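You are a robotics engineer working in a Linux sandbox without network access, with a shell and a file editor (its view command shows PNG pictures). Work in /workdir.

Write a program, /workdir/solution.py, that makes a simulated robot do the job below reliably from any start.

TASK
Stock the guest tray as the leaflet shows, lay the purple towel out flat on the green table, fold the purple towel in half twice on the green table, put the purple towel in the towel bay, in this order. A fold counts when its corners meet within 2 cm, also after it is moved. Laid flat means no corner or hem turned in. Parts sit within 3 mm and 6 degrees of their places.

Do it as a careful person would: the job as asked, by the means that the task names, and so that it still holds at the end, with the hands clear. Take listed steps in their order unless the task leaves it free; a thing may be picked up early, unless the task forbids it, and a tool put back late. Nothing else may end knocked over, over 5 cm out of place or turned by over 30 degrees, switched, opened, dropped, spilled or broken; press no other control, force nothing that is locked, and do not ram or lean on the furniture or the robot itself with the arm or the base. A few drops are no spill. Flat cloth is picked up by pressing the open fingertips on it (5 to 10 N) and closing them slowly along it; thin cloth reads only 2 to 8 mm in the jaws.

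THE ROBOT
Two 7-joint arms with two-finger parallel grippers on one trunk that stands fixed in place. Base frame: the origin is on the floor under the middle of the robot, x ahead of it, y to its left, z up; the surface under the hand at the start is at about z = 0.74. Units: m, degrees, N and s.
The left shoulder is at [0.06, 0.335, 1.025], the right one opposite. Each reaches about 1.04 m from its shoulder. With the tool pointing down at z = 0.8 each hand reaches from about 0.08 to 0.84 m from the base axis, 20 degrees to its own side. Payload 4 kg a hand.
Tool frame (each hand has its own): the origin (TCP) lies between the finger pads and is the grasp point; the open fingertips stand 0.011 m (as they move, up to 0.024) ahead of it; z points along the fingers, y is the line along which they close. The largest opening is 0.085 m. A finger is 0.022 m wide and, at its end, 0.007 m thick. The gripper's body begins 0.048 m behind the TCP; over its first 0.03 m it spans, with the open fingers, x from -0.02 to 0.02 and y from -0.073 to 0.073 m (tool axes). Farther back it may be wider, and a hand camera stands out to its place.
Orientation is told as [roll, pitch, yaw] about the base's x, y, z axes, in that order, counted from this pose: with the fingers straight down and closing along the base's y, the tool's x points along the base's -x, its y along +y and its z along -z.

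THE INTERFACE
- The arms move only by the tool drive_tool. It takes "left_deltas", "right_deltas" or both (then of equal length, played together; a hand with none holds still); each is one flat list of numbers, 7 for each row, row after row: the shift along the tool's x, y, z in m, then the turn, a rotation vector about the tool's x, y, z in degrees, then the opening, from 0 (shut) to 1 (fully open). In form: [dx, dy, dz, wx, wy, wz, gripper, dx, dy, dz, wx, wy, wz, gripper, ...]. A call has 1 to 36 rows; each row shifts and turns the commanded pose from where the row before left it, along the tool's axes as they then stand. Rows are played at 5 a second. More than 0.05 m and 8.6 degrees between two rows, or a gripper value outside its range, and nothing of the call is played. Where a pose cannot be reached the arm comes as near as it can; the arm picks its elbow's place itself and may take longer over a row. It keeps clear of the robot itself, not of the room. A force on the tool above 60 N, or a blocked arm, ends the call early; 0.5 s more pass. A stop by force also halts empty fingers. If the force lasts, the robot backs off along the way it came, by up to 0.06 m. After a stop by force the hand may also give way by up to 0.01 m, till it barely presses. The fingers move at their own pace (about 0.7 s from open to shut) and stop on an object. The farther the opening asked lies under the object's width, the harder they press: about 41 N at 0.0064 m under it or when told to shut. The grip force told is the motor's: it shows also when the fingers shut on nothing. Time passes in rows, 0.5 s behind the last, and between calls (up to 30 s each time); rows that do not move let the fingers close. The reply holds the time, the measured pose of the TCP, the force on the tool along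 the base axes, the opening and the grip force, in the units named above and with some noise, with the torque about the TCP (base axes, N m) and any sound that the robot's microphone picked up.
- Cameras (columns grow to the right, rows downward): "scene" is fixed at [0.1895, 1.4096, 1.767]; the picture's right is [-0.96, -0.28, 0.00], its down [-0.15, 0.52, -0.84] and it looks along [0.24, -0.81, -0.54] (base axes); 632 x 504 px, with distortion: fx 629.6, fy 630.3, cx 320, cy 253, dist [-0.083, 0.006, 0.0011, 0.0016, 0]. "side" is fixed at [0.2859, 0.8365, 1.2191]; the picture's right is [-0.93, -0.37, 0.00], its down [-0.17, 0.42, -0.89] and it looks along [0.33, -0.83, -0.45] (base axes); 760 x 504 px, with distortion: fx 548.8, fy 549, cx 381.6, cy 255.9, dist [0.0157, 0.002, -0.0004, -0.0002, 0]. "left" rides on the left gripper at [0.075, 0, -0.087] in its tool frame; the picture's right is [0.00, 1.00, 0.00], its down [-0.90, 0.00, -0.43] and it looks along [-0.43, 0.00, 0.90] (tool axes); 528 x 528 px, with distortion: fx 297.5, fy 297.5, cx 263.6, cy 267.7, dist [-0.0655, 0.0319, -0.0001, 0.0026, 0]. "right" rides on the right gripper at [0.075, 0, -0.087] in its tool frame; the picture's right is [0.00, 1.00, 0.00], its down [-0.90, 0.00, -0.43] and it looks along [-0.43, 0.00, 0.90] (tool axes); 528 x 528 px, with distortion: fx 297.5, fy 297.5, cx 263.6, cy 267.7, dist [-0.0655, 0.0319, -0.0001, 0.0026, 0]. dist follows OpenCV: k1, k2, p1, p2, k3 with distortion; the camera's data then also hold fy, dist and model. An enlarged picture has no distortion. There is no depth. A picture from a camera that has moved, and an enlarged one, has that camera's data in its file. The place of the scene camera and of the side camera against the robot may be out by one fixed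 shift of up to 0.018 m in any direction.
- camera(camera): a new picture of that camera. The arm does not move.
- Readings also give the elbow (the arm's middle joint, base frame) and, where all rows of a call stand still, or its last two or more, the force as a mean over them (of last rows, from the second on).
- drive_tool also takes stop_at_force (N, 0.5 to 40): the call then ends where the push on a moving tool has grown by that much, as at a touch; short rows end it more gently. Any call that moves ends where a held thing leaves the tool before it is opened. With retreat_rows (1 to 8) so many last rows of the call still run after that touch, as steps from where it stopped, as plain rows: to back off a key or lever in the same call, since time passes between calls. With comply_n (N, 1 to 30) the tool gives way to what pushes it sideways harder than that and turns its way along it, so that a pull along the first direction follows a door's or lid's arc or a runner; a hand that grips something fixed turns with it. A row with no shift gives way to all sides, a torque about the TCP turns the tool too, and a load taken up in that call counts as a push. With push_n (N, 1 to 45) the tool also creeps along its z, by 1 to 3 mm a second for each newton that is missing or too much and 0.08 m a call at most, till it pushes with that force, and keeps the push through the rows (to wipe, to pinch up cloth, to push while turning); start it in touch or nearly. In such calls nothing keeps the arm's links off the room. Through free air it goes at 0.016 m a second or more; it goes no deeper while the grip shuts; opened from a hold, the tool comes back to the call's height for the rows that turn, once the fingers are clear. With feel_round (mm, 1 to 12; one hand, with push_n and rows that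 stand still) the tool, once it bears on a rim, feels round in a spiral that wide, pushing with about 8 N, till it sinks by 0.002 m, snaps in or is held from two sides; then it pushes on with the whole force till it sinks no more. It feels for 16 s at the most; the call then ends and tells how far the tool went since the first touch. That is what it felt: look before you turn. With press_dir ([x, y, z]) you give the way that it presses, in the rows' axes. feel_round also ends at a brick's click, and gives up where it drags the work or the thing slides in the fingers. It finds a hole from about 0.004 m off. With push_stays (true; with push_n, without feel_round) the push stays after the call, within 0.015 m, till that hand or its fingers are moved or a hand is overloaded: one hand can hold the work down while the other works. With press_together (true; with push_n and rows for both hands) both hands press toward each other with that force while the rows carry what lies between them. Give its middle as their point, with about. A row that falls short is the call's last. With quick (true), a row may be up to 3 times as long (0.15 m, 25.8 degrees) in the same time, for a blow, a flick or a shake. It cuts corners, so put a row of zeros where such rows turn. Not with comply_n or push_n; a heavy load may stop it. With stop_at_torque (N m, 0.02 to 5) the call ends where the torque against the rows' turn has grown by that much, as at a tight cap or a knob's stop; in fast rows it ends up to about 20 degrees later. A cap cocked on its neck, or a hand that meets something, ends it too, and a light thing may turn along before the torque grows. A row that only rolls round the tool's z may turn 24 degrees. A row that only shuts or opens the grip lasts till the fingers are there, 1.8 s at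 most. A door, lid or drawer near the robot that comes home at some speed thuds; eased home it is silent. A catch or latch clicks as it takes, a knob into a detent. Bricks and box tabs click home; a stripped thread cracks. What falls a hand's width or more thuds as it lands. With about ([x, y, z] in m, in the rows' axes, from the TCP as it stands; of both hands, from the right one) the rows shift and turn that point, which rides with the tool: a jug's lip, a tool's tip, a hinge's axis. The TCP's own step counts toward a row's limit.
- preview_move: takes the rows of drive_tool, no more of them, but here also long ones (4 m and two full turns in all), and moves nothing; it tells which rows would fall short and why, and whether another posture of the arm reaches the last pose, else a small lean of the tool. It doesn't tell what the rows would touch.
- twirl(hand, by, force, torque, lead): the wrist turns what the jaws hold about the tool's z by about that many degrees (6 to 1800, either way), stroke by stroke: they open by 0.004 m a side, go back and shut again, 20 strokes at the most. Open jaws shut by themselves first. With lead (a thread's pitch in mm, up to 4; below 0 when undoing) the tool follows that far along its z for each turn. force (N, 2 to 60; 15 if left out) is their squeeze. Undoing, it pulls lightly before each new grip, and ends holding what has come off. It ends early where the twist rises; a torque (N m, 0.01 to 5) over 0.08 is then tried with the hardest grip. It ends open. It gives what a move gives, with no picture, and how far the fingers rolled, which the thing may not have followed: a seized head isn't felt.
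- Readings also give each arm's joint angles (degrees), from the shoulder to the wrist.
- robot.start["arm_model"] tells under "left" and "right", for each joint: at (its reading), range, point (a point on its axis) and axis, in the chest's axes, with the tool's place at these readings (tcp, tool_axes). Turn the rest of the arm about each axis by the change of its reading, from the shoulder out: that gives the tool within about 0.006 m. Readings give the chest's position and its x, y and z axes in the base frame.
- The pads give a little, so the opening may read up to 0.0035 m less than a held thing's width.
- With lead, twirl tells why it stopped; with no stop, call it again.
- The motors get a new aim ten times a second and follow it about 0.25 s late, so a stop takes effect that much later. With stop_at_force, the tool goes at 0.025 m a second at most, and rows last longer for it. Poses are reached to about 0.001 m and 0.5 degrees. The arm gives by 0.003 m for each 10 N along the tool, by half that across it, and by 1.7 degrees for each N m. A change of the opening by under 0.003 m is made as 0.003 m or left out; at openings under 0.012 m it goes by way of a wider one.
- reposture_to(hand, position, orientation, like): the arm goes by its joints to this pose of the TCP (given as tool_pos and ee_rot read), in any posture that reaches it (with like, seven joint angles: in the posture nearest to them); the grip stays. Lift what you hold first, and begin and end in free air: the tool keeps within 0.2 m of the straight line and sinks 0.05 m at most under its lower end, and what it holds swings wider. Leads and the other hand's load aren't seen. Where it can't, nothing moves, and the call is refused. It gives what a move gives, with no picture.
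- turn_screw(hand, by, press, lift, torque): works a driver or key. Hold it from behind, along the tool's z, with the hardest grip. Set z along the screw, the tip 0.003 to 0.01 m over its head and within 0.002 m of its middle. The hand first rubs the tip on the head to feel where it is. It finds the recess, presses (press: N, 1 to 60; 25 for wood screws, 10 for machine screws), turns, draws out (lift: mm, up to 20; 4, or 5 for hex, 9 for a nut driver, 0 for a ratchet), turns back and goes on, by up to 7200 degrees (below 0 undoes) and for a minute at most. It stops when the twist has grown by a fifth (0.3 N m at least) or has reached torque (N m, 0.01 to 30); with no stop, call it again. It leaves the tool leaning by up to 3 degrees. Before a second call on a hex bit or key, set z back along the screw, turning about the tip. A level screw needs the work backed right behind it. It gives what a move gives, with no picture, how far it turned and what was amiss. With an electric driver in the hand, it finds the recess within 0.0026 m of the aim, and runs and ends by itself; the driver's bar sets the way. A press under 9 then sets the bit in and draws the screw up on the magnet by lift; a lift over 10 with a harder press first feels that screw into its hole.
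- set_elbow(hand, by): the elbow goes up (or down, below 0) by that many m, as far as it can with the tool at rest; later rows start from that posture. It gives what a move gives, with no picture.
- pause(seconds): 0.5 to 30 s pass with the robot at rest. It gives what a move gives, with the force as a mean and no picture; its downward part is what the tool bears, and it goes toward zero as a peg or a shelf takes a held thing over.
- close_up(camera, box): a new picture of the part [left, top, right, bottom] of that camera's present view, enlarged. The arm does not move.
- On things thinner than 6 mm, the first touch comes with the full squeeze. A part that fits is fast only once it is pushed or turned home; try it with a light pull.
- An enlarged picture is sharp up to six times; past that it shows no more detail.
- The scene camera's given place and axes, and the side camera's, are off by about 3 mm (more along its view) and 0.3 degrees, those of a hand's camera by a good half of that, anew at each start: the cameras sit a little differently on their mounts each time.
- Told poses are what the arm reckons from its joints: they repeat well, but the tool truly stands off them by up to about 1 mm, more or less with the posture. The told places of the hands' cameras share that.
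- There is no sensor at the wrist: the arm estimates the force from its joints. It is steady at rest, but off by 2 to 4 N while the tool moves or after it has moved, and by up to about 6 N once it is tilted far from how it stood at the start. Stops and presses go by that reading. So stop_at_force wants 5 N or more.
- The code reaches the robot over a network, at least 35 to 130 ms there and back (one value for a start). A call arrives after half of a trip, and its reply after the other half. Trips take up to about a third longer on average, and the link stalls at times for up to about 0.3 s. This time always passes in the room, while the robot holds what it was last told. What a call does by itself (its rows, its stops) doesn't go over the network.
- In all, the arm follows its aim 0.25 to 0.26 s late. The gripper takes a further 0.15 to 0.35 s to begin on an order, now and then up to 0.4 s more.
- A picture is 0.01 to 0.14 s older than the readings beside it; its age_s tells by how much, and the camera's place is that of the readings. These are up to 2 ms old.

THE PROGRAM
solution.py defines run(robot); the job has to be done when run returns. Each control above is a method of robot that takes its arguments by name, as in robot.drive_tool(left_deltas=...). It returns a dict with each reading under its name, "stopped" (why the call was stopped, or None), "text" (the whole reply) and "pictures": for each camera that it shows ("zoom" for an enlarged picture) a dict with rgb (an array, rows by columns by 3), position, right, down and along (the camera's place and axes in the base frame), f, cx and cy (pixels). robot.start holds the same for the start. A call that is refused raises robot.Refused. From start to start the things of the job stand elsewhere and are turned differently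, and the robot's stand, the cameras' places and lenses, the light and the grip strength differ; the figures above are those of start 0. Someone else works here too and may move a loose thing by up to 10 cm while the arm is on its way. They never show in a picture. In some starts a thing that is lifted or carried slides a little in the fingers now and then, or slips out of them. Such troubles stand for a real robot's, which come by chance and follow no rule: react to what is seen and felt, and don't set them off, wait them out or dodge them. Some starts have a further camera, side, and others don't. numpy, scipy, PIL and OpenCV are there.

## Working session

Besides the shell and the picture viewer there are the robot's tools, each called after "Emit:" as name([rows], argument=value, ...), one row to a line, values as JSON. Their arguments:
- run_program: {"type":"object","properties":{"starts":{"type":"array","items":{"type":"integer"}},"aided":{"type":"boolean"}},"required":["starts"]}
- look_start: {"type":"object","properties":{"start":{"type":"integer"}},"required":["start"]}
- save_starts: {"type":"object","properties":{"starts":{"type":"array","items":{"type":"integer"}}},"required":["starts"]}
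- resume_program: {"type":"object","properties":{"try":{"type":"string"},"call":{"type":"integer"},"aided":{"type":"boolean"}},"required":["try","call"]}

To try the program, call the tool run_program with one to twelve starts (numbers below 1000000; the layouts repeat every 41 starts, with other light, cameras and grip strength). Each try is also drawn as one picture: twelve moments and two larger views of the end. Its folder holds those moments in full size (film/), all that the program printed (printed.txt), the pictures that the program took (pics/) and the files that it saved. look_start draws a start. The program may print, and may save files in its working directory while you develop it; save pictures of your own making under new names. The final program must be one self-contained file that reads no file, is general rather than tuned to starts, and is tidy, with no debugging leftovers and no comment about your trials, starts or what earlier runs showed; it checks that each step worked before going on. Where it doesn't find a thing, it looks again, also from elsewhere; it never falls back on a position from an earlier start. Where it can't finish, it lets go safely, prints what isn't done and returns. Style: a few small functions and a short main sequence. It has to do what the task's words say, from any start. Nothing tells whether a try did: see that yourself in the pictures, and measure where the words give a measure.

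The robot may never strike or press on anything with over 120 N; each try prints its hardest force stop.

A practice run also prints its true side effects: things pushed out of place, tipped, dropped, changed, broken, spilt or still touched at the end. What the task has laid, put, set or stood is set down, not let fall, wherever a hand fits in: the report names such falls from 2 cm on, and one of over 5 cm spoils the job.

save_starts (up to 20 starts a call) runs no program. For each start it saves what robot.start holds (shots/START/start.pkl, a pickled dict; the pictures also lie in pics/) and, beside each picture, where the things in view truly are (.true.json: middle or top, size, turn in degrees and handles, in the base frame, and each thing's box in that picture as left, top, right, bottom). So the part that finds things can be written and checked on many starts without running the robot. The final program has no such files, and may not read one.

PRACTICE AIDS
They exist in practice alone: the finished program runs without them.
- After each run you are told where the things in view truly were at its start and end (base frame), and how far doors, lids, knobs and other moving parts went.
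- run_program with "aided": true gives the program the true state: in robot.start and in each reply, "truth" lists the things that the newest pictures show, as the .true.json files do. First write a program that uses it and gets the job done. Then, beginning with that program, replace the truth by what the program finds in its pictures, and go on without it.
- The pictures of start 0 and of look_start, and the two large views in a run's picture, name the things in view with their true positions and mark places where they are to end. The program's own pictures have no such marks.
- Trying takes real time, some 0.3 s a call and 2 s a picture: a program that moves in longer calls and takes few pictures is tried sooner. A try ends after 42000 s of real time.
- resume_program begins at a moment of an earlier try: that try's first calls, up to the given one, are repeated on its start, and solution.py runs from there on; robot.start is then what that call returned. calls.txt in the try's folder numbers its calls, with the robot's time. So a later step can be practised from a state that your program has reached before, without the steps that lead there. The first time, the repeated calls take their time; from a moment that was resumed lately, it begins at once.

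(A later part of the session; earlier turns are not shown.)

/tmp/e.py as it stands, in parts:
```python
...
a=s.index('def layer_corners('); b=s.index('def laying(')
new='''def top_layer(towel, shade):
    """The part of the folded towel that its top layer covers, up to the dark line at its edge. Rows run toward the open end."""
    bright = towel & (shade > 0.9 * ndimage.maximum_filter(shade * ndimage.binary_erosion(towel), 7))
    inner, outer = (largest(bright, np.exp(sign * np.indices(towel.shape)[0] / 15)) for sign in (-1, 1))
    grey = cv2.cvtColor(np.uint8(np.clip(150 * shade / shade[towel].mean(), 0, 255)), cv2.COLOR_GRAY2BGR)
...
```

```bash
cd /workdir; cat src/g_parts.py src/z_main.py
```

```text
# ---------------------------------------------------------------- stocking the tray

NUDGES = 0.0007 * np.array([(0, 0, 0), (0, 0, 0), (1, 0, 0), (0, 1, 0), (-1, 0, 0), (0, -1, 0),
                            (1, -1, 0), (-1, 1, 0), (1, 1, 0), (-1, -1, 0)])
CORNER_FIRST = [(-3, 4, 12), (-3, -2, 12), (3, -2.5, 12), (3, -5, 11), (2, -8, 6), (0, -11, 0)]  # outward, up (mm), lean


def tidied(part, frame):
    """A fitted pose made exact where the part plainly stands level. A round part keeps its spin, or is given one."""
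    rotation = frame[:3, :3]
    if not part.shape.symmetry and 45 < tilt_of(frame) < 160:
        rotation = turn(Z, heading(rotation[:, 2])) @ turn(Y, tilt_of(frame))
    elif not part.shape.symmetry:
        rotation = turn(swing(part.frame[:3, 2], rotation[:, 2])) @ part.frame[:3, :3]
    if tilt_of(frame) < 3:
        rotation = turn(swing(rotation[:, 2], Z)) @ rotation
    return pose(place(frame, part.shape.middle), rotation) @ pose(-part.shape.middle)


def hollowness(shape, frame, view):
    """Above zero if the view shows a rim where the shape has one, below if it shows a closed face there."""
    points, normals, on_rim = outline(shape, frame, view)
    seen = on_rim & view.sees(points)
    return nearest_edges(view, view.project(points[seen]), normals[seen], seen[seen], 2)[1].mean() - 0.23 if seen.any() else 0


def either_way_up(scene, part, view):
    """The fit of the part near where it was; for one that has tumbled, end for end if that matches better."""
    shape, fits = part.shape.bare(), []
    tumbled = part.fell_at is not None or tilt_of(part.frame) > 45
    ends = (0, 180) if tumbled and part.shape not in (BOX, SOAP) else (0,)
    for guess, end in zip(rocked(shape, part.frame, np.outer(ends, part.frame[:3, 1])), ends):
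        yawed = rocked(shape, guess, np.outer((0, -12, 12, -24, 24) if tilt_of(part.frame) > 45 else (0,), Z))
        score, frame = match(shape, yawed, [view], 0.012, LOOSE, [other.middle for other in scene.others(part)])
        fits.append((score + hollowness(shape, frame, view) - 0.03 * bool(end), score, frame))
    note('close', part.name, [np.round(f[:2], 2).tolist() for f in fits], show(max(fits, key=by_score)[2]))  #dev
    return max(fits, key=by_score)[1:]


def floor_under(scene, part, point):
    """The height of what the part stands on there: its seat, the board or the table."""
    seat = scene.seat(part)[:3, 3]
    if part.deep and np.linalg.norm(flat(point - seat)) < 0.012:
        return seat[2]
    return TABLE + (BOARD.size[2] if scene.board.covers(point) else 0)


def close_look(scene, hand, part, tool, opening):
    """Hover at a pose and fit the part from there. One that rests level on a floor is fitted as just that."""
    park(scene, hand.other)
    travel(scene, hand, tool, min(opening, JAWS)).arrive()
    view, shape = scene.look(hand), part.shape.bare()
    score, frame = either_way_up(scene, part, view)
    middle = place(frame, shape.middle)
    floor = floor_under(scene, part, middle)
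    rolls = (0, 90) if shape.symmetry and lies(frame) else (0,)
    levels = [resting(shape, levelled(frame[:3, :3] @ turn(Z, roll)), middle, floor) for roll in rolls]
    level_score, level = match(shape, levels, [view], 0.008, (5, 5, 0.1, 0.1, 0.1, 10))
    note('  level', round(level_score, 2), show(level), truly(scene, part, level))  #dev
    if level_score > score - 0.06:
        score, frame = level_score, level
    keep(view, part.name + '_close', [(part.shape, frame)])  #dev
    if score < (SURE if shape.label else 0.5):
        raise part.missed(f'the {part.name} is no longer where it was')
    part.frame = by_print(part.shape, tidied(part, frame), [view])
    return view


def find_label(scene, hand, part):
    """Look at a standing bottle from one side after another; tells whether its label has been seen."""
    misfit = np.zeros(360)
    for _ in range(4):
        planner = Planner(scene, part)
        tools = [part.frame @ grip for grip, width in grips(part, 0)
                 if np.isfinite(planner.cost(hand, part.frame @ grip, width, PICK_ROOM))]
        if not tools:
            break
        tool = min(tools, key=lambda tool: abs(angle_between(tool[:3, 0], -part.frame[:3, 1]) - 35))
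        view = close_look(scene, hand, part, backed(tool), part.shape.size[0] + PICK_ROOM)
        if tilt_of(part.frame) > 1:
            break
        misfit += label_fit(part.shape, pose(part.frame[:3, 3]), view)[0]
        part.frame = pose(part.frame[:3, 3], turn(Z, misfit.argmin()))
        note('label', show(part.frame), truly(scene, part, part.frame))  #dev
        if label_aspect(part.frame, view) < 80:
            return True
    return False


def squeeze(hand, part, width):
    """Close on a part no harder than it takes: a toothbrush box would be crushed by jaws that shut."""
    hand.grip(width - (0.0045 if part.shape is BOX else 0.0028))
    if hand.reading('grip_force') < 9:
        hand.grip(hand.opening - 0.0032)
    if abs(hand.reading('width') - width) > 0.004 or not hand.holds():
        raise Trouble(f'the fingers missed the {part.name}')


def pick(scene, part, plan, replan):
    """Hover over the part, look again, take hold of it and queue the lift."""
    hand = plan.hand
    for _ in range(3):
        hover = backed(part.frame @ plan.grip)
        expected = part.frame
        close_look(scene, hand, part, hover, plan.width + PICK_ROOM)
        if angle_between(expected[:3, 2], part.frame[:3, 2]) > 45:
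            raise Trouble(f'the {part.name} lies the other way round')
        if np.isinf(Planner(scene, part).cost(hand, part.frame @ plan.grip, plan.width, PICK_ROOM)):
            plan = replan()
        if plan is None or plan.hand is not hand:
            raise Trouble(f'the {part.name} lies otherwise than it seemed')
        error = inverse(hover) @ backed(part.frame @ plan.grip)
        if np.linalg.norm(error[:3, 3]) < 0.03 and np.linalg.norm(rotvec(error[:3, :3])) < 25:
            break
    grasp = part.frame @ plan.grip
    hand.go(backed(grasp, BACK_OFF - 0.015), min(plan.width + PICK_ROOM, JAWS), 0.015).play()
    if hand.go(grasp, stride=0.005).play(stop_at_force=10):
        raise Trouble(f'the fingers met something over the {part.name}')
    squeeze(hand.go(grasp), part, plan.width)
    note('grip', part.name, plan.width, hand.reading('width'), hand.reading('grip_force'), rel(hand.measured(), grasp, grasp[:3, :3]), hand.reading('joint angles'))  #dev
    error = inverse(hand.aim) @ grasp  # the jaws make up for the rest of the arm's error
    hand.load, hand.held = part, pose(error[:3, 3] * (1, 0, 1), turn(Y, rotvec(error[:3, :3])[1])) @ inverse(plan.grip)
    part.seated, part.fell_at, part.missed_at = False, None, ()
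    DEV['fresh'] = True  #dev
    hand.shift(0.024 * (part.frame[:3, 2] if tilt_of(part.frame) < 20 else Z), stride=0.012)
    return plan


def look_in_hand(hand, view, doubt=0.08):
    """Find how the held part sits in the jaws: as before, unless it has slid beyond doubt. Tells whether it was found."""
    tool, shape = hand.aim, hand.load.shape.bare()
    axes, expected = tool[:3, :3], tool @ hand.held
    score, frame = match(shape, [expected], [view], 0.002, (2, 0.6, 0.05, 0.4, 0.4, 0.3), axes=axes)
    end_on = hand.load.shape is BOX and np.linalg.norm(flat(place(inverse(expected), view.position))) < 0.018
    angles = [0] if end_on else range(-15, 16, 3)  # seen end on, a box does not show its tilt
    slid = [moved(tool @ pose(rotation=turn(Y, angle)) @ hand.held, -Z * drop)
            for angle in angles for drop in np.arange(0, 0.013, 0.002)]
    slid_score, slid_frame = match(shape, slid, [view], 0.003, (2, 0.6, 2, 0.5, 3, 0.5), axes=axes)
    note('in hand', hand.load.name, round(score, 2), rel(frame, expected, axes), '| slid', round(slid_score, 2), rel(slid_frame, expected, axes))  #dev
    note('   exp', truly(None, hand.load, expected), 'fit', truly(None, hand.load, frame)[9:27], 'slid', truly(None, hand.load, slid_frame)[9:27])  #dev
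    if slid_score > score + doubt * (1 + angle_between(slid_frame[:3, 2], frame[:3, 2]) / 10):
        note('SLID')  #dev
        score, frame = slid_score, slid_frame
    if score > 0.35:
        spin = shape.label and label_spin(shape, frame, [view]) or 0
        hand.held = inverse(tool) @ frame @ pose(rotation=turn(Z, spin))
    hand.load.frame = tool @ hand.held
    return score > 0.35


def lower(hand, goal, force=7, beyond=0.008):
    """Go down until the held part bears on something; tells how far above the goal it ended."""
    hand.go(moved(goal, -beyond * Z), stride=0.002).play(stop_at_force=force)
    return ((hand.aim - goal) @ hand.held)[2, 3]


def release(hand):
    """Open the jaws a little and queue the way back."""
    hand.load.frame = hand.aim @ hand.held
    hand.load = None
    hand.grip(hand.reading('width') + PUT_ROOM)
    hand.go(backed(hand.aim), stride=0.022)


def set_down(scene, hand, goal):
    """Carry the held part to a pose on the table and leave it there."""
    part = hand.load
    travel(scene, hand, moved(goal @ inverse(hand.held), 0.022 * Z)).arrive()
    view = scene.look(hand)
    keep(view, part.name + '_relay', [(part.shape, hand.aim @ hand.held)])  #dev
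    look_in_hand(hand, view)
    tool = goal @ inverse(hand.held)
    hand.go(moved(tool, 0.008 * Z), stride=0.007).play()
    above = lower(hand, tool, beyond=tool[2, 3] - TABLE)
    note('set down', round(above * 1000, 1), hand.reading('force'))  #dev
    if above > 0.01:
        raise Trouble(f'something is in the way of the {part.name}')
    release(hand)
    part.frame = settled(part.shape, goal)


def put_aside(scene, hand):
    """Set the held part down on a free spot of the table, upright if the grip allows it."""
    part, grip = hand.load, inverse(hand.held)
    planner = Planner(scene, part)
    for tip, spot in itertools.product([np.eye(3), levelled((hand.aim @ hand.held)[:3, :3])], relay_spots(scene, part)):
        goals = [resting(part.shape, turn(Z, yaw) @ tip, spot, TABLE) for yaw in range(0, 360, 15)]
        costs = [planner.cost(hand, goal @ grip, hand.reading('width'), PUT_ROOM)
                 + abs(hand.unwound(goal @ grip) - hand.yaw) / 400 for goal in goals]
        if np.isfinite(min(costs)):
            return set_down(scene, hand.shift(0.025 * Z, stride=0.012), goals[np.argmin(costs)])


def sight_tray(scene, view, spot):
    """Fit the tray anew, so that a spot on its top (mm) is just where this view shows it."""
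    rest = view.without(part for part in scene.parts if part.seated or part is scene.arms.right.load)
    score, frame = match(TRAY, [scene.tray.frame], [rest], 0.01, (5, 5, 0.5, 0.1, 0.1, 2))
    note('tray', round(score, 2), show(frame), 'moved', mm(10 * (frame - scene.tray.frame)[:2, 3]))  #dev
    if score < 0.36 + 20 * distance(frame[:3, 3], scene.tray.frame[:3, 3]):
        raise Trouble('the tray is no longer where it was')
    spot = np.array([*spot, TRAY_TOP]) / 1000
    seen = view.on_level(view.project(place(frame, spot)), TABLE + spot[2])
    scene.tray.frame = pose(seen, turn(Z, heading(frame[:3, 0]))) @ pose(-spot)


def sight_seat(scene, hand, doubt=0.08):
    """Fit the held part and the tray in one picture, so that they share the camera's errors."""
    view = scene.look(hand)
    found = look_in_hand(hand, view, doubt)
    keep(view, hand.load.name + '_seat', [(hand.load.shape, hand.load.frame), (TRAY, scene.tray.frame)])  #dev
    if not found:
        raise Trouble(f'the {hand.load.name} has shifted in the fingers')
    sight_tray(scene, view, hand.load.seat[:2])


def corner_first(scene, hand, home, attempt):
    """Lean a box over its slot, and queue the rest: a corner dips in, slides into the slot's corner, and the box is righted.

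    The depth of the dip is felt for. Tells how much higher than expected it was found.
    """
    part, planner = hand.load, Planner(scene, hand.load)
    ways = []
    for side in (X + Y, X - Y, Y - X, -X - Y):
        corner, mouth = side * part.shape.size / 2, home @ hand.held @ pose(Z * part.depth)
        boxes = [mouth @ pose(corner + (side * out + Z * up) / 1000, turn(np.cross(Z, side), lean)) @ pose(-corner)
                 for out, up, lean in CORNER_FIRST]
        way = [box @ inverse(hand.held) for box in boxes]
        ways.append((planner.cost(hand, way[2], hand.reading('width'), 0), way))
    ways = [way for cost, way in sorted(ways, key=by_score) if np.isfinite(cost)]
    note('   corners', len(ways))  #dev
    if not ways:
        hand.go(moved(home, Z * (part.depth + 0.003)), stride=0.012).play()
        return 0
    first, *rest = ways[attempt % len(ways)]
    hand.go(first, stride=0.012).play()
    error = lower(hand, rest[0], 5) + 0.001
    note('   felt', round(error * 1000, 1), hand.reading('force'))  #dev
    for tool in rest:
        hand.go(moved(tool, Z * error), stride=0.01)
    return error


def seat(scene, hand, spin):
    """Lower the held part into its seat in small steps; where it catches on the rim, look and try again."""
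    part = hand.load

    def over(height, nudge=(0, 0, 0)):
        foot = moved(scene.seat(part) @ spin, Z * (part.depth + height) + flat(hand.aim[:3, :3] @ nudge))
        return foot @ inverse(hand.held)

    planned = over(-part.depth)
    travel(scene, hand, over(0.018)).arrive()
    sight_seat(scene, hand)
    for attempt, nudge in enumerate(NUDGES[:5] if part.shape is BOX else NUDGES):
        home = over(-part.depth)
        turned = np.linalg.norm(rotvec((inverse(planned) @ home)[:3, :3])) > 4
        if turned and np.isinf(Planner(scene, part).cost(hand, home, hand.reading('width'), PUT_ROOM)):
            raise Trouble(f'the {part.name} has turned in the fingers')
        hand.go(over(0.008), stride=0.006).play()
        sight_seat(scene, hand, 0.03 if attempt and part.shape is BOX else 0.08)
        home = over(-part.depth, nudge)
        if part.shape is BOX and VAR.get('boxerr'): e = VAR['boxerr'][part.seat[0] > 50]; home = moved(home, Z * e); note('INJECT height', e)  #dev
        if part.shape is BOX:
            home = moved(home, Z * corner_first(scene, hand, home, attempt))
        else:
            for height in (0.005, 0.003):
                hand.go(over(height, nudge)).play()
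            hand.go(over(0.0015, nudge))
        if fault(part): lower(hand.go(over(0.0015, np.array([0.003, 0, 0]) * DEV['rng'].choice((1, -1)))), over(-part.depth), 9); return release(hand)  #dev
        above = lower(hand, home)
        note('lowered', part.name, round(above * 1000, 1), rel(hand.aim @ hand.held, home @ hand.held, hand.aim[:3, :3]), hand.reading('force'), hand.reading('joint angles'))  #dev
        if 0.0015 < above < 0.7 * part.depth and part.deep:
            above = lower(hand, home, 11)
            note('  again', round(above * 1000, 1))  #dev
        if above < -0.0065:
            raise Trouble(f'there is nothing under the {part.name}')
        if above < (0.45 * part.depth if part.deep else 0.0014):
            return release(hand)
        if above > 0.7 * part.depth and part.shape is not BOX:
            hand.held = inverse(hand.aim) @ moved(hand.aim @ hand.held, Z * (part.depth - above))
        hand.shift(Z * max(0.004, part.depth - above), stride=0.004)
    raise Trouble(f'the {part.name} would not go into its seat')


def check_seated(scene, hand, part):
    """Look from two places whether the part is in its seat, and not perched on the rim or cocked."""
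    views, sideways = [scene.look(hand)], hand.aim[:3, 1]
    toward_shoulder = np.sign(sideways @ (hand.shoulder - hand.aim[:3, 3]))
    with suppress(Trouble):
        travel(scene, hand, within_reach(hand, moved(hand.aim, 0.07 * toward_shoulder * sideways + 0.04 * Z))).play()
    views.append(scene.look(hand))
    home = pose(scene.seat(part)[:3, 3], levelled(part.frame[:3, :3]))
    shape, cocked = part.shape.bare(above=part.depth * part.deep), 1 if part.deep else 4
    score, frame = match(shape, [home], views, 0.003, (2, 2, 0.5, 0.5, 0.5, 3))
    perched = [moved(home, Z * part.depth * share) for share in ((0, 1) if part.deep else (0, 0.5, 1))]
    rival = match(shape, perched, views, 0.005, (3, 3, 2, cocked, cocked, 3))
    note('check seated/free', round(score, 2), round(rival[0], 2))  #dev
    if rival[0] > score + (0.06 if part.deep else 0.025):
        score, frame = rival
    off = place(frame, shape.middle) - place(home, shape.middle)
    DEV['blind'] = False  #dev
    frame = by_print(part.shape, frame, views)
    if part.shape is BOX and VAR.get('upend') == part.seat[0] and not DEV.get('upended'): frame = frame @ pose(0.16 * Z, turn(Y, 180)); DEV['upended'] = DEV['blind'] = True; note('INJECT upend')  #dev
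    note('check', part.name, round(score, 2), mm(off * 10), round(tilt_of(frame), 1), truly(scene, part, frame))  #dev
    for k, view in enumerate(views): keep(view, part.name + '_check%d' % k, [(part.shape, home)])  #dev
    part.seated = (score > LIKELY and tilt_of(frame) < 4.5 and np.linalg.norm(flat(off)) < 0.004 and off[2] < 0.4 * part.depth
                   and not (shape.label and label_belies(shape, pose(frame[:3, 3], scene.seat(part)[:3, :3]), views)))
    part.frame = home if part.seated else frame
    if not part.seated:
        raise Trouble(f'the {part.name} does not sit in its place')


def relay_plan(scene, part):
    planner = Planner(scene, part)
    return planner.to_relay() or (planner.to_turn_over() if tilt_of(part.frame) > 45 else None)


def relay(scene, part):
    """Stand a part where the right hand can take it on from, or lay it so that it can be stood up, or clear a neighbour away."""
    near = [other for other in scene.others(part) if not other.seated and distance(other.middle, part.middle) < 0.12]
    for each in [part] + sorted(near, key=lambda other: distance(other.middle, part.middle)):
        if plan := relay_plan(scene, each):
            note('relay', each.name, plan.hand.name, round(plan.cost, 2), show(plan.goal), 'grip', show(plan.grip))  #dev
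            plan = pick(scene, each, plan, lambda: relay_plan(scene, each))
            return set_down(scene, plan.hand, plan.goal)
    raise part.missed(f'neither hand can get at the {part.name}')


def seating_plan(scene, part):
    """How the right hand can take the part to its seat from where it stands, if it can."""
    part.frame = tidied(part, part.frame)
    if tilt_of(part.frame) > 1 or part.shape.label and not find_label(scene, scene.arms.right, part):
        return None
    return Planner(scene, part).to_seat(part.frame)


def stock(scene, part):
    """Bring one part to its seat: by way of a relay spot, unless the right hand can take it as it stands."""
    for thing in (scene.tray, part):
        if thing.lost:
            raise Trouble(f'the {thing.name} is not to be seen')
    for _ in range(5):
        if plan := seating_plan(scene, part):
            break
        relay(scene, part)
    else:
        raise Trouble(f'the {part.name} could not be stood up')
    note('seat', part.name, round(plan.cost, 2), 'grip', show(plan.grip))  #dev
    plan = pick(scene, part, plan, lambda: Planner(scene, part).to_seat(part.frame))
    seat(scene, plan.hand, pose(rotation=scene.seat(part)[:3, :3].T @ plan.goal[:3, :3]))
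    plan.hand.play()
    check_seated(scene, plan.hand, part)


# ---------------------------------------------------------------- the job

def free_hand(scene, hand):
    """Set down whatever the hand holds, and draw the open jaws back."""
    with suppress(Trouble):
        hand.resume()
        hand.arrive()
    for _ in range(2):
        if hand.holds() and isinstance(hand.load, Part):
            with suppress(Trouble):
                put_aside(scene, hand)
                hand.play()
    if hand.holds():
        hand.shift(Z * (TABLE - hand.aim[2, 3]), stride=0.004).play(stop_at_force=6)
    if hand.load:
        hand.load.frame, hand.load.lost, hand.load.fell_at = None, True, hand.aim[:3, 3]
        hand.load = None
    if hand.aim[2, 3] < 1:
        hand.grip(max(hand.reading('width') + PUT_ROOM, 0.025))
        hand.go(within_reach(hand, backed(hand.aim, 0.05)), stride=0.02).play()


def free_hands(scene):
    """Empty both hands and park them. Each gets a second turn, since one may be in the other's way."""
    for action, hand in itertools.product((free_hand, park, park), scene.arms.hands):
        with suppress(Trouble):
            action(scene, hand)


def persist(scene, attempts, step, *arguments):
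    """Do a step; after trouble, free the hands, look at everything afresh and try again."""
    for attempt in range(attempts):
        try:
            if attempt:
                free_hands(scene)
                scene.survey(scene.tour())
                dump(scene)  #dev
            return step(scene, *arguments)
        except (Trouble, ValueError) as trouble:
            note('Trouble:', repr(trouble) if isinstance(trouble, Trouble) else traceback.format_exc())  #dev
            print(f'Trouble: {trouble}')
    raise Trouble('too many attempts')


def run(robot):
    scene = Scene(Arms(robot))
    watch(scene)  #dev
    steps = [(f'seat the {part.name}', 12, stock, part) for part in scene.parts]
    steps += [('lay the towel flat and fold it', 4, fold_toward), ('fold the towel again', 4, fold_across),
              ('put the towel in the bay', 4, stow)]
    if DEV['only']: steps = [step for step in steps if any(word in step[0] for word in DEV['only'])]  #dev
    steps = [(step[0], min(step[1], DEV['attempts']), *step[2:]) for step in steps]  #dev
    try:
        scene.settle_in()
        dump(scene)  #dev
        while steps:
            persist(scene, *steps[0][1:])
            steps.pop(0)
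    except (Trouble, ValueError) as trouble:
        print(f'Stopped ({trouble}). Not done: ' + '; '.join(step[0] for step in steps))
    free_hands(scene)
    note('end')  #dev
```

View /workdir/runs/103_start1338/film.png

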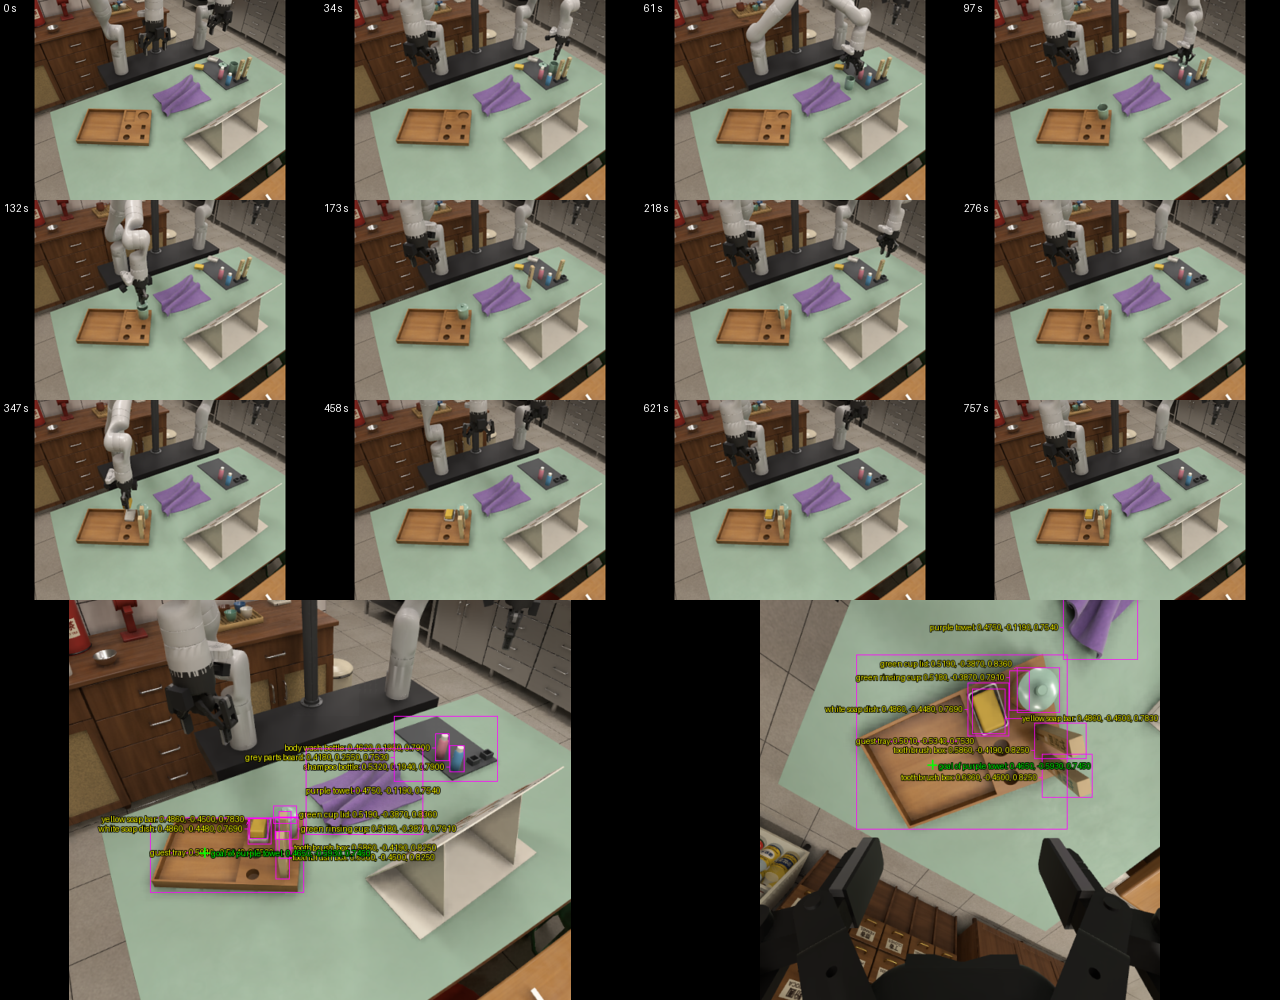

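```bash
cd /workdir; sed -n 183,235p runs/103_start1338/calls.txt | cut -c1-260; cat src/f_planning.py
```

```text
183 373.9 s drive_tool
184 374.0 s camera
185 374.1 s camera
186 376.1 s drive_tool
187 378.5 s drive_tool
188 378.6 s camera
189 378.7 s camera
190 380.5 s drive_tool
191 382.5 s drive_tool
192 382.6 s camera
193 382.7 s camera
194 386.0 s drive_tool
195 388.6 s drive_tool
196 388.7 s camera
197 390.2 s drive_tool
198 391.4 s drive_tool
199 394.2 s drive_tool
200 396.8 s drive_tool
201 398.8 s drive_tool
202 398.9 s camera
203 399.0 s camera
204 401.2 s drive_tool
205 403.5 s drive_tool
206 403.6 s camera
207 403.7 s camera
208 405.6 s drive_tool
209 407.5 s drive_tool
210 407.6 s camera
211 407.7 s camera
212 410.9 s drive_tool
213 412.1 s drive_tool
214 413.9 s drive_tool
215 416.6 s drive_tool
216 416.7 s camera
217 416.8 s camera
218 419.1 s drive_tool
219 421.3 s drive_tool
220 421.4 s camera
221 421.5 s camera
222 423.5 s drive_tool
223 425.4 s drive_tool
224 425.5 s camera
225 425.6 s camera
226 429.9 s drive_tool
227 431.3 s drive_tool
228 433.5 s drive_tool
229 435.9 s drive_tool
230 435.9 s camera
231 436.1 s camera
232 438.1 s drive_tool
233 440.3 s drive_tool
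234 440.4 s camera
235 440.5 s camera

# ---------------------------------------------------------------- planning

BACK_OFF = 0.065
PICK_ROOM, PUT_ROOM = 0.016, 0.009  # how much wider than a part the jaws open
APART = 0.21  # how far a working hand keeps from the parked one
LEANS = sorted([*range(-165, 181, 15), -23, 23], key=abs)
RIGHTING = pose(0.023 * X, turn(Y, 60)) @ pose(-0.023 * X)  # a lid that is let go leaning like this tips onto its foot


@lru_cache(maxsize=None)
def hand_points(millimetres):
    """Points all over the gripper's surface at this opening."""
    points = []
    for low, high in hand_blocks(millimetres / 1000):
        spacing = 0.007 if high[2] > -0.02 else 0.014
        grid = np.array(list(itertools.product(*(np.linspace(a, b, 2 + int((b - a) / spacing)) for a, b in zip(low, high)))))
        points.append(grid[(np.isclose(grid, low) | np.isclose(grid, high)).any(1)])
    return np.vstack(points)


def backed(tool, by=BACK_OFF):
    return tool @ pose(-Z * by)


def at_least(tool, height):
    return moved(tool, Z * max(0, height - tool[2, 3]))


class Obstacles:
    """Everything known to be in a hand's way, as boxes and upright cylinders."""

    def __init__(self, scene, but=None, towel=False):
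        self.blocks = [(pose((0, 0, -0.5)), np.array([0.17, 0.6, 0.4]), 0)]  # the robot's own stand
        for thing in [scene.tray, scene.board, scene.leaflet, *scene.holders, *scene.parts]:
            if thing.frame is not None and thing is not but:
                for block in thing.shape.blocks or thing.shape.solids:
                    half = np.ptp(block, axis=0) / 2
                    self.add(thing.frame @ pose(block.min(0) + half), half, 0 if thing.shape.symmetry else half[0])
        if towel and scene.towel.any():
            middle, size, yaw = cv2.minAreaRect(np.float32(GRID[scene.towel][:, :2]))
            self.add(pose((*middle, TABLE), turn(Z, yaw)), np.array([size[0] / 2, size[1] / 2, 0.04]), 0.02)

    def add(self, frame, half, corner):
        self.blocks.append((inverse(frame), half, corner))

    def gaps(self, points):
        """How near the points come to the table and to each block."""
        middle = (points.min(0) + points.max(0)) / 2
        radius = distance(points.max(0), middle)
        gaps = [points[:, 2].min() - TABLE]
        for into, half, corner in self.blocks:
            if np.linalg.norm(np.maximum(abs(place(into, middle)) - half, 0)) < radius + 0.03:
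                x, y, z = (abs(place(into, points)) - half + (corner, corner, 0)).T
                side = np.hypot(np.maximum(x, 0), np.maximum(y, 0)) - corner
                gaps.append(np.hypot(np.maximum(side, 0), np.maximum(z, 0)).min())
        return np.array(gaps)


def routes(hand, goal):
    """The corners of ways to a pose: straight ones and then ones that swing aside, the lowest first."""
    aside = np.cross(Z, unit(flat(goal[:3, 3] - hand.aim[:3, 3])))
    for detour, height in itertools.product((0, 0.1, -0.1), np.arange(min(hand.aim[2, 3], goal[2, 3]), 1.16, 0.015)):
        over = at_least(goal, height)
        via = moved(over, detour * aside)
        if not detour or keeps_its_side(hand, via):
            yield [within_reach(hand, corner) for corner in (at_least(hand.aim, height), via, over, goal)]


def travel(scene, hand, goal, opening=None):
    """Queue a move to a pose, by the first route that passes everything."""
    obstacles = Obstacles(scene, but=hand.load, towel=True)
    points = hand_points(round(1000 * max(hand.opening, opening or 0)))
    if hand.load:
        load = hand.load.shape
        points = np.vstack([points, place(hand.held, load.points[::3]), place(hand.held, (load.points[::3] + load.middle) / 2)])

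    def gap(tool):
        return min(obstacles.gaps(place(tool, points)).min(), hand.posture(tool)[1] - 0.24)

    def passes(route, margin):
        start, yaw = hand.aim, hand.yaw
        for corner, need in zip(route, (min(margin, gap(start)) - 0.003, margin, margin, min(margin, gap(goal)) - 0.003)):
            way, yaw = hand.path(start, yaw, corner, 0.02)
            if any(gap(tool) < need for tool in way):
                return False
            start = corner
        return True

    clear = (route for margin in (0.018, 0.006) for route in routes(hand, goal) if passes(route, margin))
    route = next(clear, None) or [within_reach(hand, corner) for corner in (at_least(hand.aim, 1.15), at_least(goal, 1.15), goal)]
    if len(route) < 4 or not passes(route, 0.018) or not np.allclose(route[1], route[2]): note('ROUTE', hand.name, len(route), [mm(c[:3, 3]) for c in route], round(gap(hand.aim), 3), round(gap(goal), 3))  #dev
    for corner in route:
        if not np.allclose(corner, hand.aim, atol=1e-5):
            hand.go(corner, opening, 0.025 if hand.load else 0.045).step(hand.aim)
    return hand


def within_reach(hand, tool):
    """The pose, drawn in toward the shoulder if the arm is too short for it."""
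    while hand.posture(tool)[1] > 0.73:
        tool = moved(tool, 0.003 * unit(flat(hand.shoulder - backed(tool, WRIST_TO_TOOL)[:3, 3])))
    return tool


def keeps_its_side(hand, tool):
    ends = place(tool, [0 * Z, -WRIST_TO_TOOL * Z])
    return (hand.side * (ends[:, 1] - PARKING[hand.other.name][1])).min() > APART


def park(scene, hand):
    spot = scene.lookout(hand, PARKING[hand.name])
    if not np.allclose(hand.aim, spot, atol=0.02):
        travel(scene, hand, spot, JAWS)
    hand.arrive()
    hand.untwist()


@dataclass
class Plan:
    """A way to move a part: the tool's pose in the part's frame, and the part's pose at the end."""
    cost: float
    hand: Hand
    grip: np.ndarray
    width: float
    goal: np.ndarray


def cheapest(plans):
    return min(plans, key=lambda plan: plan.cost, default=None)


def grips(part, lean):
    """(tool pose in the part's frame, width) for each direction in which the jaws can close on it."""
    sine, cosine, middle = abs(np.sin(np.radians(lean))), np.cos(np.radians(lean)), part.shape.middle
    tips = middle + (Z * (part.pinch + 8 * sine) / 1000 - middle) * cosine
    for angle in range(0, 360, 90 if part.shape.symmetry else 15):
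        width = part.width / 1000 if part.width else part.shape.size[1 - angle // 90 % 2]
        past_axis = (min(width, 0.056) - 0.015) / 4 * sine ** 2
        if part.shape is LID and abs(lean) > 60:  # by its rim instead of its knob
            tips, width, past_axis = 0.0075 * Z, LID.size[0], 0.008
        yield backed(pose(tips, turn(Z, angle) @ turn(Y, lean) @ DOWN), tip_ahead(width) - past_axis), width


def standing(shape, start, spot, step):
    """The poses in which a part that comes from this pose can be let go, so that it stands on a spot."""
    lean = RIGHTING if shape is LID and tilt_of(start) > 60 else np.eye(4)
    return [pose(spot, turn(Z, yaw)) @ lean for yaw in range(0, 360, step)]


def settled(shape, frame):
    """Where a part comes to rest that is let go in this pose."""
    return frame @ inverse(RIGHTING) if shape is LID and 45 < tilt_of(frame) < 75 else frame


class Planner:
    """Chooses how to take hold of one part, so that the hand is clear both there and at the goal."""

    def __init__(self, scene, part):
        self.scene, self.part, self.costs = scene, part, {}
        self.obstacles = Obstacles(scene, but=part)

    def cost(self, hand, tool, width, room):
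        key = hand, width, room, (np.round(tool, 3) + 0.0).tobytes()
        if key not in self.costs:
            self.costs[key] = np.inf
            if tool[2, 2] < -0.45 and keeps_its_side(hand, tool) and hand.reaches(tool) and hand.reaches(backed(tool)):
                opened = hand_points(round(1000 * min(width + room, JAWS)))
                points = [place(backed(tool, by), opened) for by in (0, 0.03, BACK_OFF)]
                gaps = self.obstacles.gaps(np.vstack(points + [place(tool, hand_points(round(1000 * width)))]))
                if gaps.min() > 0.0008:
                    _, span, _, _, winding = hand.posture(tool)
                    self.costs[key] = (2 * np.square(np.maximum(1 - gaps / 0.015, 0)).sum()
                                       + max(abs(winding) - 150, 0) / 30 + max(span - 0.69, 0) * 10)
        return self.costs[key]

    def viewing(self, tool, goal):
        """What it costs if the camera at this pose has a poor view of the seat and the tray."""
        camera, hole = place(tool, CAMERA_MOUNT) + Z * self.part.depth, goal[:3, 3] + Z * self.part.depth
        hidden = self.obstacles.gaps(np.linspace(camera, hole, 30)[:-6]).min() < 0.009
        off_axis = angle_between(tool[:3, :3] @ CAMERA_AXIS, hole - camera)
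        return (2.5 * hidden + max(off_axis - 20, 0) / 3
                + angle_between(flat(tool[:3, 0]), flat(self.scene.tray.middle - hole)) / 90)

    def plans(self, hand, start, goals, seating=False):
        """The possible plans to take the part from a pose to one of the goals."""
        found = []
        for lean in LEANS:
            if found and cheapest(found).cost < abs(lean) / 15 + 1.5:
                break
            for grip, width in grips(self.part, lean):
                pick = start @ grip
                if abs(pick[2, 1]) > 0.4 or np.isinf(self.cost(hand, pick, width, PICK_ROOM)):
                    continue
                yaw = hand.unwound(pick)
                cost = (self.cost(hand, pick, width, PICK_ROOM) + abs(lean) / 20 + abs(yaw - hand.yaw) / 500
                        + 2 * abs(pick[2, 1]) + max(angle_between(pick[:3, 2], -Z) - 45, 0) / 20)
                for goal in goals:
                    put = goal @ grip
                    total = cost + self.cost(hand, put, width, PUT_ROOM)
                    if np.isfinite(total):
                        total += abs(hand.unwound(put) - yaw) / 400 + (self.viewing(put, goal) if seating else 0)
                        found.append(Plan(total, hand, grip, width, goal))
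        return found

    def to_seat(self, start):
        """The best plan for the right hand to take the part from this pose to its seat, if any."""
        seat, shape = self.scene.seat(self.part), self.part.shape
        goals = [seat @ pose(rotation=turn(Z, spin)) for spin in range(0, 360, 360 if shape.label else shape.symmetry or 15)]
        return cheapest(self.plans(self.scene.arms.right, start, goals, seating=True))

    def to_relay(self):
        """The best plan to stand the part where the right hand can take it on from, if any."""
        shape = self.part.shape
        for spot, hand in itertools.product(relay_spots(self.scene, self.part), self.scene.arms.hands):
            goals = standing(shape, self.part.frame, spot, 15)
            plans = self.plans(hand, self.part.frame, goals)
            best = [cheapest(plan for plan in plans if plan.goal is goal) for goal in goals]
            best = sorted(filter(None, best), key=lambda plan: plan.cost)[:24 if shape.label else 12 if shape.symmetry else 1]
            options = [(plan.cost + onward.cost, plan) for plan in best if (onward := self.to_seat(settled(shape, plan.goal)))]
            if options:
                return min(options, key=by_score)[1]
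        return None

    def to_turn_over(self):
        """The best plan to lay an awkward part down on its side, turned so that it can be stood up, if any."""
        hands, shape = self.scene.arms.hands, self.part.shape
        for spot in relay_spots(self.scene, self.part):
            upright = standing(shape, pose(spot, shape.sides[0]), spot, 45)
            options = []
            for yaw, tip in itertools.product(range(0, 360, 30), shape.sides):
                goals = [resting(shape, turn(Z, yaw) @ tip @ turn(Z, roll), spot, TABLE)
                         for roll in range(0, 360, 180 if shape.symmetry else 30)]
                there = cheapest(plan for hand in hands for plan in self.plans(hand, self.part.frame, goals))
                onward = there and cheapest(plan for hand in hands for plan in self.plans(hand, there.goal, upright))
                options += [(there.cost + onward.cost, there)] if onward else []
            if options:
                return min(options, key=by_score)[1]
        return None


def relay_spots(scene, part):
    """Bare spots of the table that both hands reach, the roomiest first."""
    on_table = place(part.frame, part.shape.points)[:, 2].min() < TABLE + 0.003
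    bare = scene.bare | (away_from(part.middle) < 0.04) & scene.table & ~scene.towel & on_table
    bare &= ~scene.tray.covers(GRID) & ~scene.board.covers(GRID)
    for other in scene.parts:
        if other is not part and other.frame is not None:
            bare &= away_from(other.middle) > 0.04
    room = ndimage.distance_transform_edt(ndimage.binary_closing(bare, iterations=2)) * CELL
    worth = np.minimum(room, 0.055) + 0.3 * np.minimum(ndimage.distance_transform_edt(scene.table) * CELL, 0.15)
    worth -= 0.04 * abs(GRID[..., 1] - (scene.tray.middle[1] + 0.42)) + 0.1 * np.maximum(GRID[..., 0] - 0.5, 0)
    for hand in scene.arms.hands:
        worth -= np.maximum(away_from(hand.shoulder) - 0.66, 0) + np.maximum(0.33 - away_from(hand.shoulder), 0)
    worth[(room < 0.035) | (GRID[..., 1] > PARKING['left'][1] - APART - 0.02)] = -1
    for _ in range(3):
        spot = GRID[np.unravel_index(worth.argmax(), worth.shape)]
        if worth.max() > -1:
            yield spot
        worth[away_from(spot) < 0.06] = -1
```

```bash
cd /workdir; python3 -c "
import cv2, numpy as np
names=['193','200','202','209','211','231']
ims=[cv2.imread(f'runs/103_start1338/pics/{n}_right.png') for n in names]
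out=[]
for n,im in zip(names,ims):
    c=cv2.resize(im[110:430,104:424],(560,560),interpolation=cv2.INTER_CUBIC)
    cv2.putText(c,n,(5,25),0,0.8,(255,255,255),2); out.append(c)
cv2.imwrite('view/a.png',np.vstack([np.hstack(out[:3]),np.hstack(out[3:])]))
"; cat runs/103_start1338/pics/209_right.json; cat src/c_shapes.py; sed -n 1,110p src/e_scene.py
```

```text
{"position": [0.4474, -0.5124, 0.9565], "right": [-0.8478, 0.5302, 0.0091], "down": [0.4814, 0.7623, 0.4325], "along": [0.2223, 0.3712, -0.9015], "f": 297.5, "cx": 263.6, "cy": 267.7, "fy": 297.5, "dist": [-0.0655, 0.0319, -0.0001, 0.0026, 0], "model": "radial", "age_s": 0.037}
# ---------------------------------------------------------------- shapes (sizes given in mm)

def loop(length, width, corner, height, at=(0, 0)):
    """The outline of a level rectangle with rounded corners."""
    points = []
    for quarter, (sx, sy) in enumerate([(1, 1), (-1, 1), (-1, -1), (1, -1)]):
        for angle in np.radians(90 * quarter + np.linspace(0, 90, 2 + int(min(corner, 10)))):
            points.append([at[0] + sx * (length / 2 - corner) + corner * np.cos(angle),
                           at[1] + sy * (width / 2 - corner) + corner * np.sin(angle), height])
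    return np.array(points) / 1000


def ring(diameter, height, at=(0, 0)):
    return loop(diameter, diameter, diameter / 2, height, at)


def prism(length, width, corner, bottom, top, at=(0, 0)):
    return np.vstack([loop(length, width, corner, bottom, at), loop(length, width, corner, top, at)])


def lathed(*profile):
    return np.vstack([ring(diameter, height) for diameter, height in profile])


@dataclass(eq=False)
class Shape:
    """Convex solids, rims that are darker inside, and a colour range (hue, saturation, value)."""
    solids: list
    rims: list
    colour: tuple
    symmetry: int  # the turn after which it looks the same; 0 if round
    blocks: list = None  # what the hand must avoid, if not the solids
    label: str = None  # how white a bottle's lettering is (0 to 9), every 5 degrees across its -y side
    topple: float = 90  # its tilt when it has fallen over

    @cached_property
    def points(self):
        return np.vstack(self.solids)

    @cached_property
    def size(self):
        return np.ptp(self.points, axis=0)

    @cached_property
    def middle(self):
        return Z * (self.points[:, 2].min() + self.size[2] / 2)

    @property
    def sides(self):
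        """The attitudes in which it lies when it has fallen over."""
        return [turn(Y, self.topple)] + [turn(X, 90)] * bool(self.symmetry)

    def lit(self, attitude):
        """The same shape, allowed to look brighter if it is tipped over, with its sides to the light."""
        return self if attitude[2, 2] > 0.7 else replace(self, colour=(*self.colour[:2], (self.colour[2][0], 1.5)))

    def bare(self, above=0):
        """The same shape in any colour, and only as much of it as stands above a height."""
        return replace(self, solids=[np.maximum(solid, (-1, -1, above)) for solid in self.solids], colour=ANY_COLOUR)


ANY_COLOUR = ((0, 360), (0, 1), (0, 9))


def bottle(colour, label):
    return Shape([lathed((28, 0), (30, 1), (30, 65), (20, 71.5)), lathed((20, 71.5), (20, 86))], [], colour, 0, label=label)


CUP = Shape([lathed((55, 0), (56, 1), (56, 74.3), (54.6, 75))], [ring(50, 75)], ((125, 175), (0.18, 0.6), (0.08, 0.62)), 0)
LID = Shape([lathed((46, 0), (48, 6)), lathed((58, 6), (58, 9), (16, 13)), lathed((15, 13), (15, 26), (13, 28))], [],
            ((110, 190), (0.02, 0.32), (0.5, 1.5)), 0, topple=142)
BOX = Shape([np.vstack([prism(24, 18, 1, 0.7, 159.3), prism(22.6, 16.6, 0.5, 0, 160)]), prism(23.4, 17.4, 0.5, 159.6, 159.7)], [],
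            ((37, 85), (0.14, 0.52), (0.23, 1.3)), 180)
DISH = Shape([np.vstack([loop(65, 41, 1.5, 0), loop(71.4, 47.4, 4.7, 1.3), prism(74, 50, 6, 4.5, 18)])],
             [loop(68.6, 44.6, 3, 18)], ((0, 360), (0, 0.15), (0.55, 1.5)), 180)
SOAP = Shape([np.vstack([prism(62, 38, 5, 3, 21), prism(56, 32, 2, 0, 24)])], [], ((38, 75), (0.42, 1), (0.45, 1.5)), 180)
BLUE_BOTTLE = bottle(((178, 225), (0.25, 1), (0.25, 1.3)), '028999999699999996999999950')
PINK_BOTTLE = bottle(((320, 375), (0.14, 0.8), (0.25, 1.3)), '015545854245665652577564110')
LEAFLET = Shape([np.vstack([loop(420, 193, 0, 0), loop(420, 2, 0, 265, (0, 70))])], [], ((0, 360), (0, 0.16), (0.5, 1.5)), 360,
                [prism(420, 193 - 0.63 * low, 0, low, low + 26.5, (0, 0.315 * low)) for low in np.arange(10) * 26.5])
PADS = Shape([prism(21.8, 37.5, 4.9, 42.6, 49.05)[:, [0, 2, 1]] * (1, side, 1) + (0.0004, 0, -0.008) for side in (1, -1)],
             [], ANY_COLOUR, 360)

TRAY_TOP = 26
CUP_HOLE, DISH_RECESS, BAY = (-62, 135), (-58, 66), (0, -70)
BOX_SLOTS, BOTTLE_HOLES = [(12, 142), (72, 142)], [(14, 66), (76, 66)]
TRAY = Shape([prism(210, 350, 0.5, 0, TRAY_TOP)],
             [ring(57.6, TRAY_TOP, CUP_HOLE), loop(75.6, 51.6, 0, TRAY_TOP, DISH_RECESS), loop(198, 198, 0, TRAY_TOP, BAY)]
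             + [loop(25.6, 19.6, 0, TRAY_TOP, at) for at in BOX_SLOTS]
             + [ring(31.5, TRAY_TOP, at) for at in BOTTLE_HOLES], ((15, 58), (0.2, 0.85), (0.15, 1.1)), 360,
             [prism(210, 350, 0, 0, 5)] + [prism(*size, 0, 0, TRAY_TOP, at) for size, at in [
                 ((210, 146), (0, 102)), ((210, 6), (0, -172)), ((6, 350), (102, 0)), ((6, 350), (-102, 0))]])
BOARD = Shape([prism(200, 300, 0, 0, 7)], [], ((0, 360), (0, 0.3), (0.14, 0.52)), 180)
HOLDER = Shape([prism(36, 30, 0, 0, 20)], [], None, 180)
TOWEL_COLOUR = ((235, 300), (0.12, 1), (0.08, 1.2))
TABLE_COLOUR = ((120, 168), (0.12, 0.32), (0.45, 1.05))


def hand_blocks(width):
    """Boxes (low corner, high corner) in the tool frame that hold the gripper at this opening."""
    inner, tip = width * 500, tip_ahead(width) * 1000
    finger = [((-8, inner, tip - 8), (8, inner + 7, tip)),
              ((-11, inner, tip - 38), (11, inner + 7, tip - 3)),
              ((-8, inner, tip - 38), (8, inner + 13, tip - 8)),
              ((-18, max(inner - 1, 0), tip - 60), (18, inner + 31, tip - 38)),
              ((-20, 0, -100), (20, 64 + inner / 4.5, -48))]
    mirrored = [((a[0], -b[1], a[2]), (b[0], -a[1], b[2])) for a, b in finger]
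    behind = [((-55, -38, -125), (38, 38, -80)), ((38, -24, -122), (102, 24, -82)),
              ((-47, -47, -300), (47, 47, -125)), ((47, -45, -170), (82, 45, -138))]
    return np.array(finger + mirrored + behind) / 1000


# ---------------------------------------------------------------- the scene

@dataclass(eq=False)
class Thing:
    name: str
    shape: Shape
    frame: np.ndarray = None  # where it was last seen
    lost: bool = True

    @property
    def middle(self):
        return place(self.frame, self.shape.middle)

    def covers(self, points):
        """Whether points lie within its footprint."""
        if self.frame is None:
            return np.zeros(points.shape[:-1], bool)
        return (abs(place(inverse(self.frame), points)) < self.shape.size / 2)[..., :2].all(-1)


@dataclass(eq=False)
class Part(Thing):
    seat: tuple = None  # where it belongs, in the tray's frame (mm)
    rim: float = TRAY_TOP  # the height at which it enters its seat (mm)
    pinch: float = 0  # how high above its foot the fingertips end (mm)
    width: float = None  # what the jaws close on, if it is round (mm)
    seated: bool = False
    fell_at: np.ndarray = None  # where it slipped out of the fingers
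    missed_at: tuple = ()  # where it seemed to be, but was not to be had

    @property
    def depth(self):
        """How far it goes into its seat."""
        return (self.rim - self.seat[2]) / 1000

    @property
    def deep(self):
        """Whether its seat holds it upright; in a shallow one it can lie cocked."""
        return self.depth > 0.01

    def missed(self, why):
        """Note that it is not to be had where it seemed to be."""
        self.lost, self.missed_at = True, (*self.missed_at, self.middle)
        return Trouble(why)


def parts_in_order():
    """The leaflet's steps."""
    return [Part('cup', CUP, seat=(*CUP_HOLE, 14), pinch=52, width=56),
            Part('lid', LID, seat=(*CUP_HOLE, 83), rim=89, pinch=15.5, width=15),
            *[Part('toothbrush box', BOX, seat=(*slot, 5), pinch=126) for slot in BOX_SLOTS],
            Part('soap dish', DISH, seat=(*DISH_RECESS, 21), pinch=9),
            Part('soap', SOAP, seat=(*DISH_RECESS, 24), rim=39, pinch=16),
            Part('shampoo', BLUE_BOTTLE, seat=(*BOTTLE_HOLES[0], 5), pinch=50, width=30),
            Part('body wash', PINK_BOTTLE, seat=(*BOTTLE_HOLES[1], 5), pinch=50, width=30)]


def attitudes(shape):
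    """(odds, rotations, height of the floor) for the ways in which a part may stand, lie or lean, likeliest first."""
    ways = [(1, [np.eye(3)]), (0.9, shape.sides), (0.75, [turn(X, 180)])]
    ways += [(0.75, [turn(axis, tilt) for axis in ((Y, X) if shape.symmetry else (Y,))]) for tilt in (35, 60, 120)]
    floors = [(1, 0.005), (0.95, 0.025), (0.85, 0.015)]
    return sorted([(odds * less, tips, floor) for odds, tips in ways for less, floor in floors], key=by_score, reverse=True)


LOOKOUTS = [((0.41, 0.14), (0.41, -0.2)), ((0.61, 0.28), (0.63, -0.36)), ((0.45, 0.38), (0.48, -0.52))]
PARKING = {'left': (0.45, 0.38), 'right': (0.48, -0.52)}
TOUR_SHIFTS = [(0, 0), (0, -0.03), (0.02, -0.08), (-0.03, 0.07)]
LEVEL = (20, 20, 1, 0.2, 0.2, 5)
LOOSE = (10, 10, 4, 8, 8, 15)


class Scene:
    """What the hand cameras have shown of the table and the things on it."""

    def __init__(self, arms):
        self.arms = arms
        self.tray, self.board, self.leaflet = Thing('tray', TRAY), Thing('board', BOARD), Thing('leaflet', LEAFLET)
        self.parts = parts_in_order()
        self.holders = []
        self.mounts, self.balances = {}, {}
        self.table = self.bare = self.towel = np.zeros(GRID.shape[:2], bool)
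        self.tours, self.hem = 0, None

    def shoot(self, hand):
        picture = self.arms.call('camera', camera=hand.name)['pictures'][hand.name]
        hand.resume()
        return picture, hand.aim, min(hand.reading('width'), JAWS)

    def look(self, hand):
        return View(*self.shoot(hand), self.mounts[hand], self.balances[hand])

    def lookout(self, hand, spot, height=1.1):
        """A pose from which the hand's camera looks out over the table."""
        point = np.array([*spot, height])
        return tool_pose(point, heading(point - hand.shoulder) + 30 * hand.side)

    def tour(self):
        """Pictures from all lookouts, taken from somewhat other places on each tour."""
        shift = TOUR_SHIFTS[self.tours % len(TOUR_SHIFTS)]
        self.tours += 1
        shots = {hand: [] for hand in self.arms.hands}
        for spots in LOOKOUTS:
            for hand, spot in sorted(zip(self.arms.hands, spots), key=lambda pair: pair[0].side * pair[0].aim[1, 3]):
                travel(self, hand, self.lookout(hand, np.add(spot, shift)), JAWS).play()
            for hand in self.arms.hands:
                shots[hand].append(self.shoot(hand))
        return shots
```

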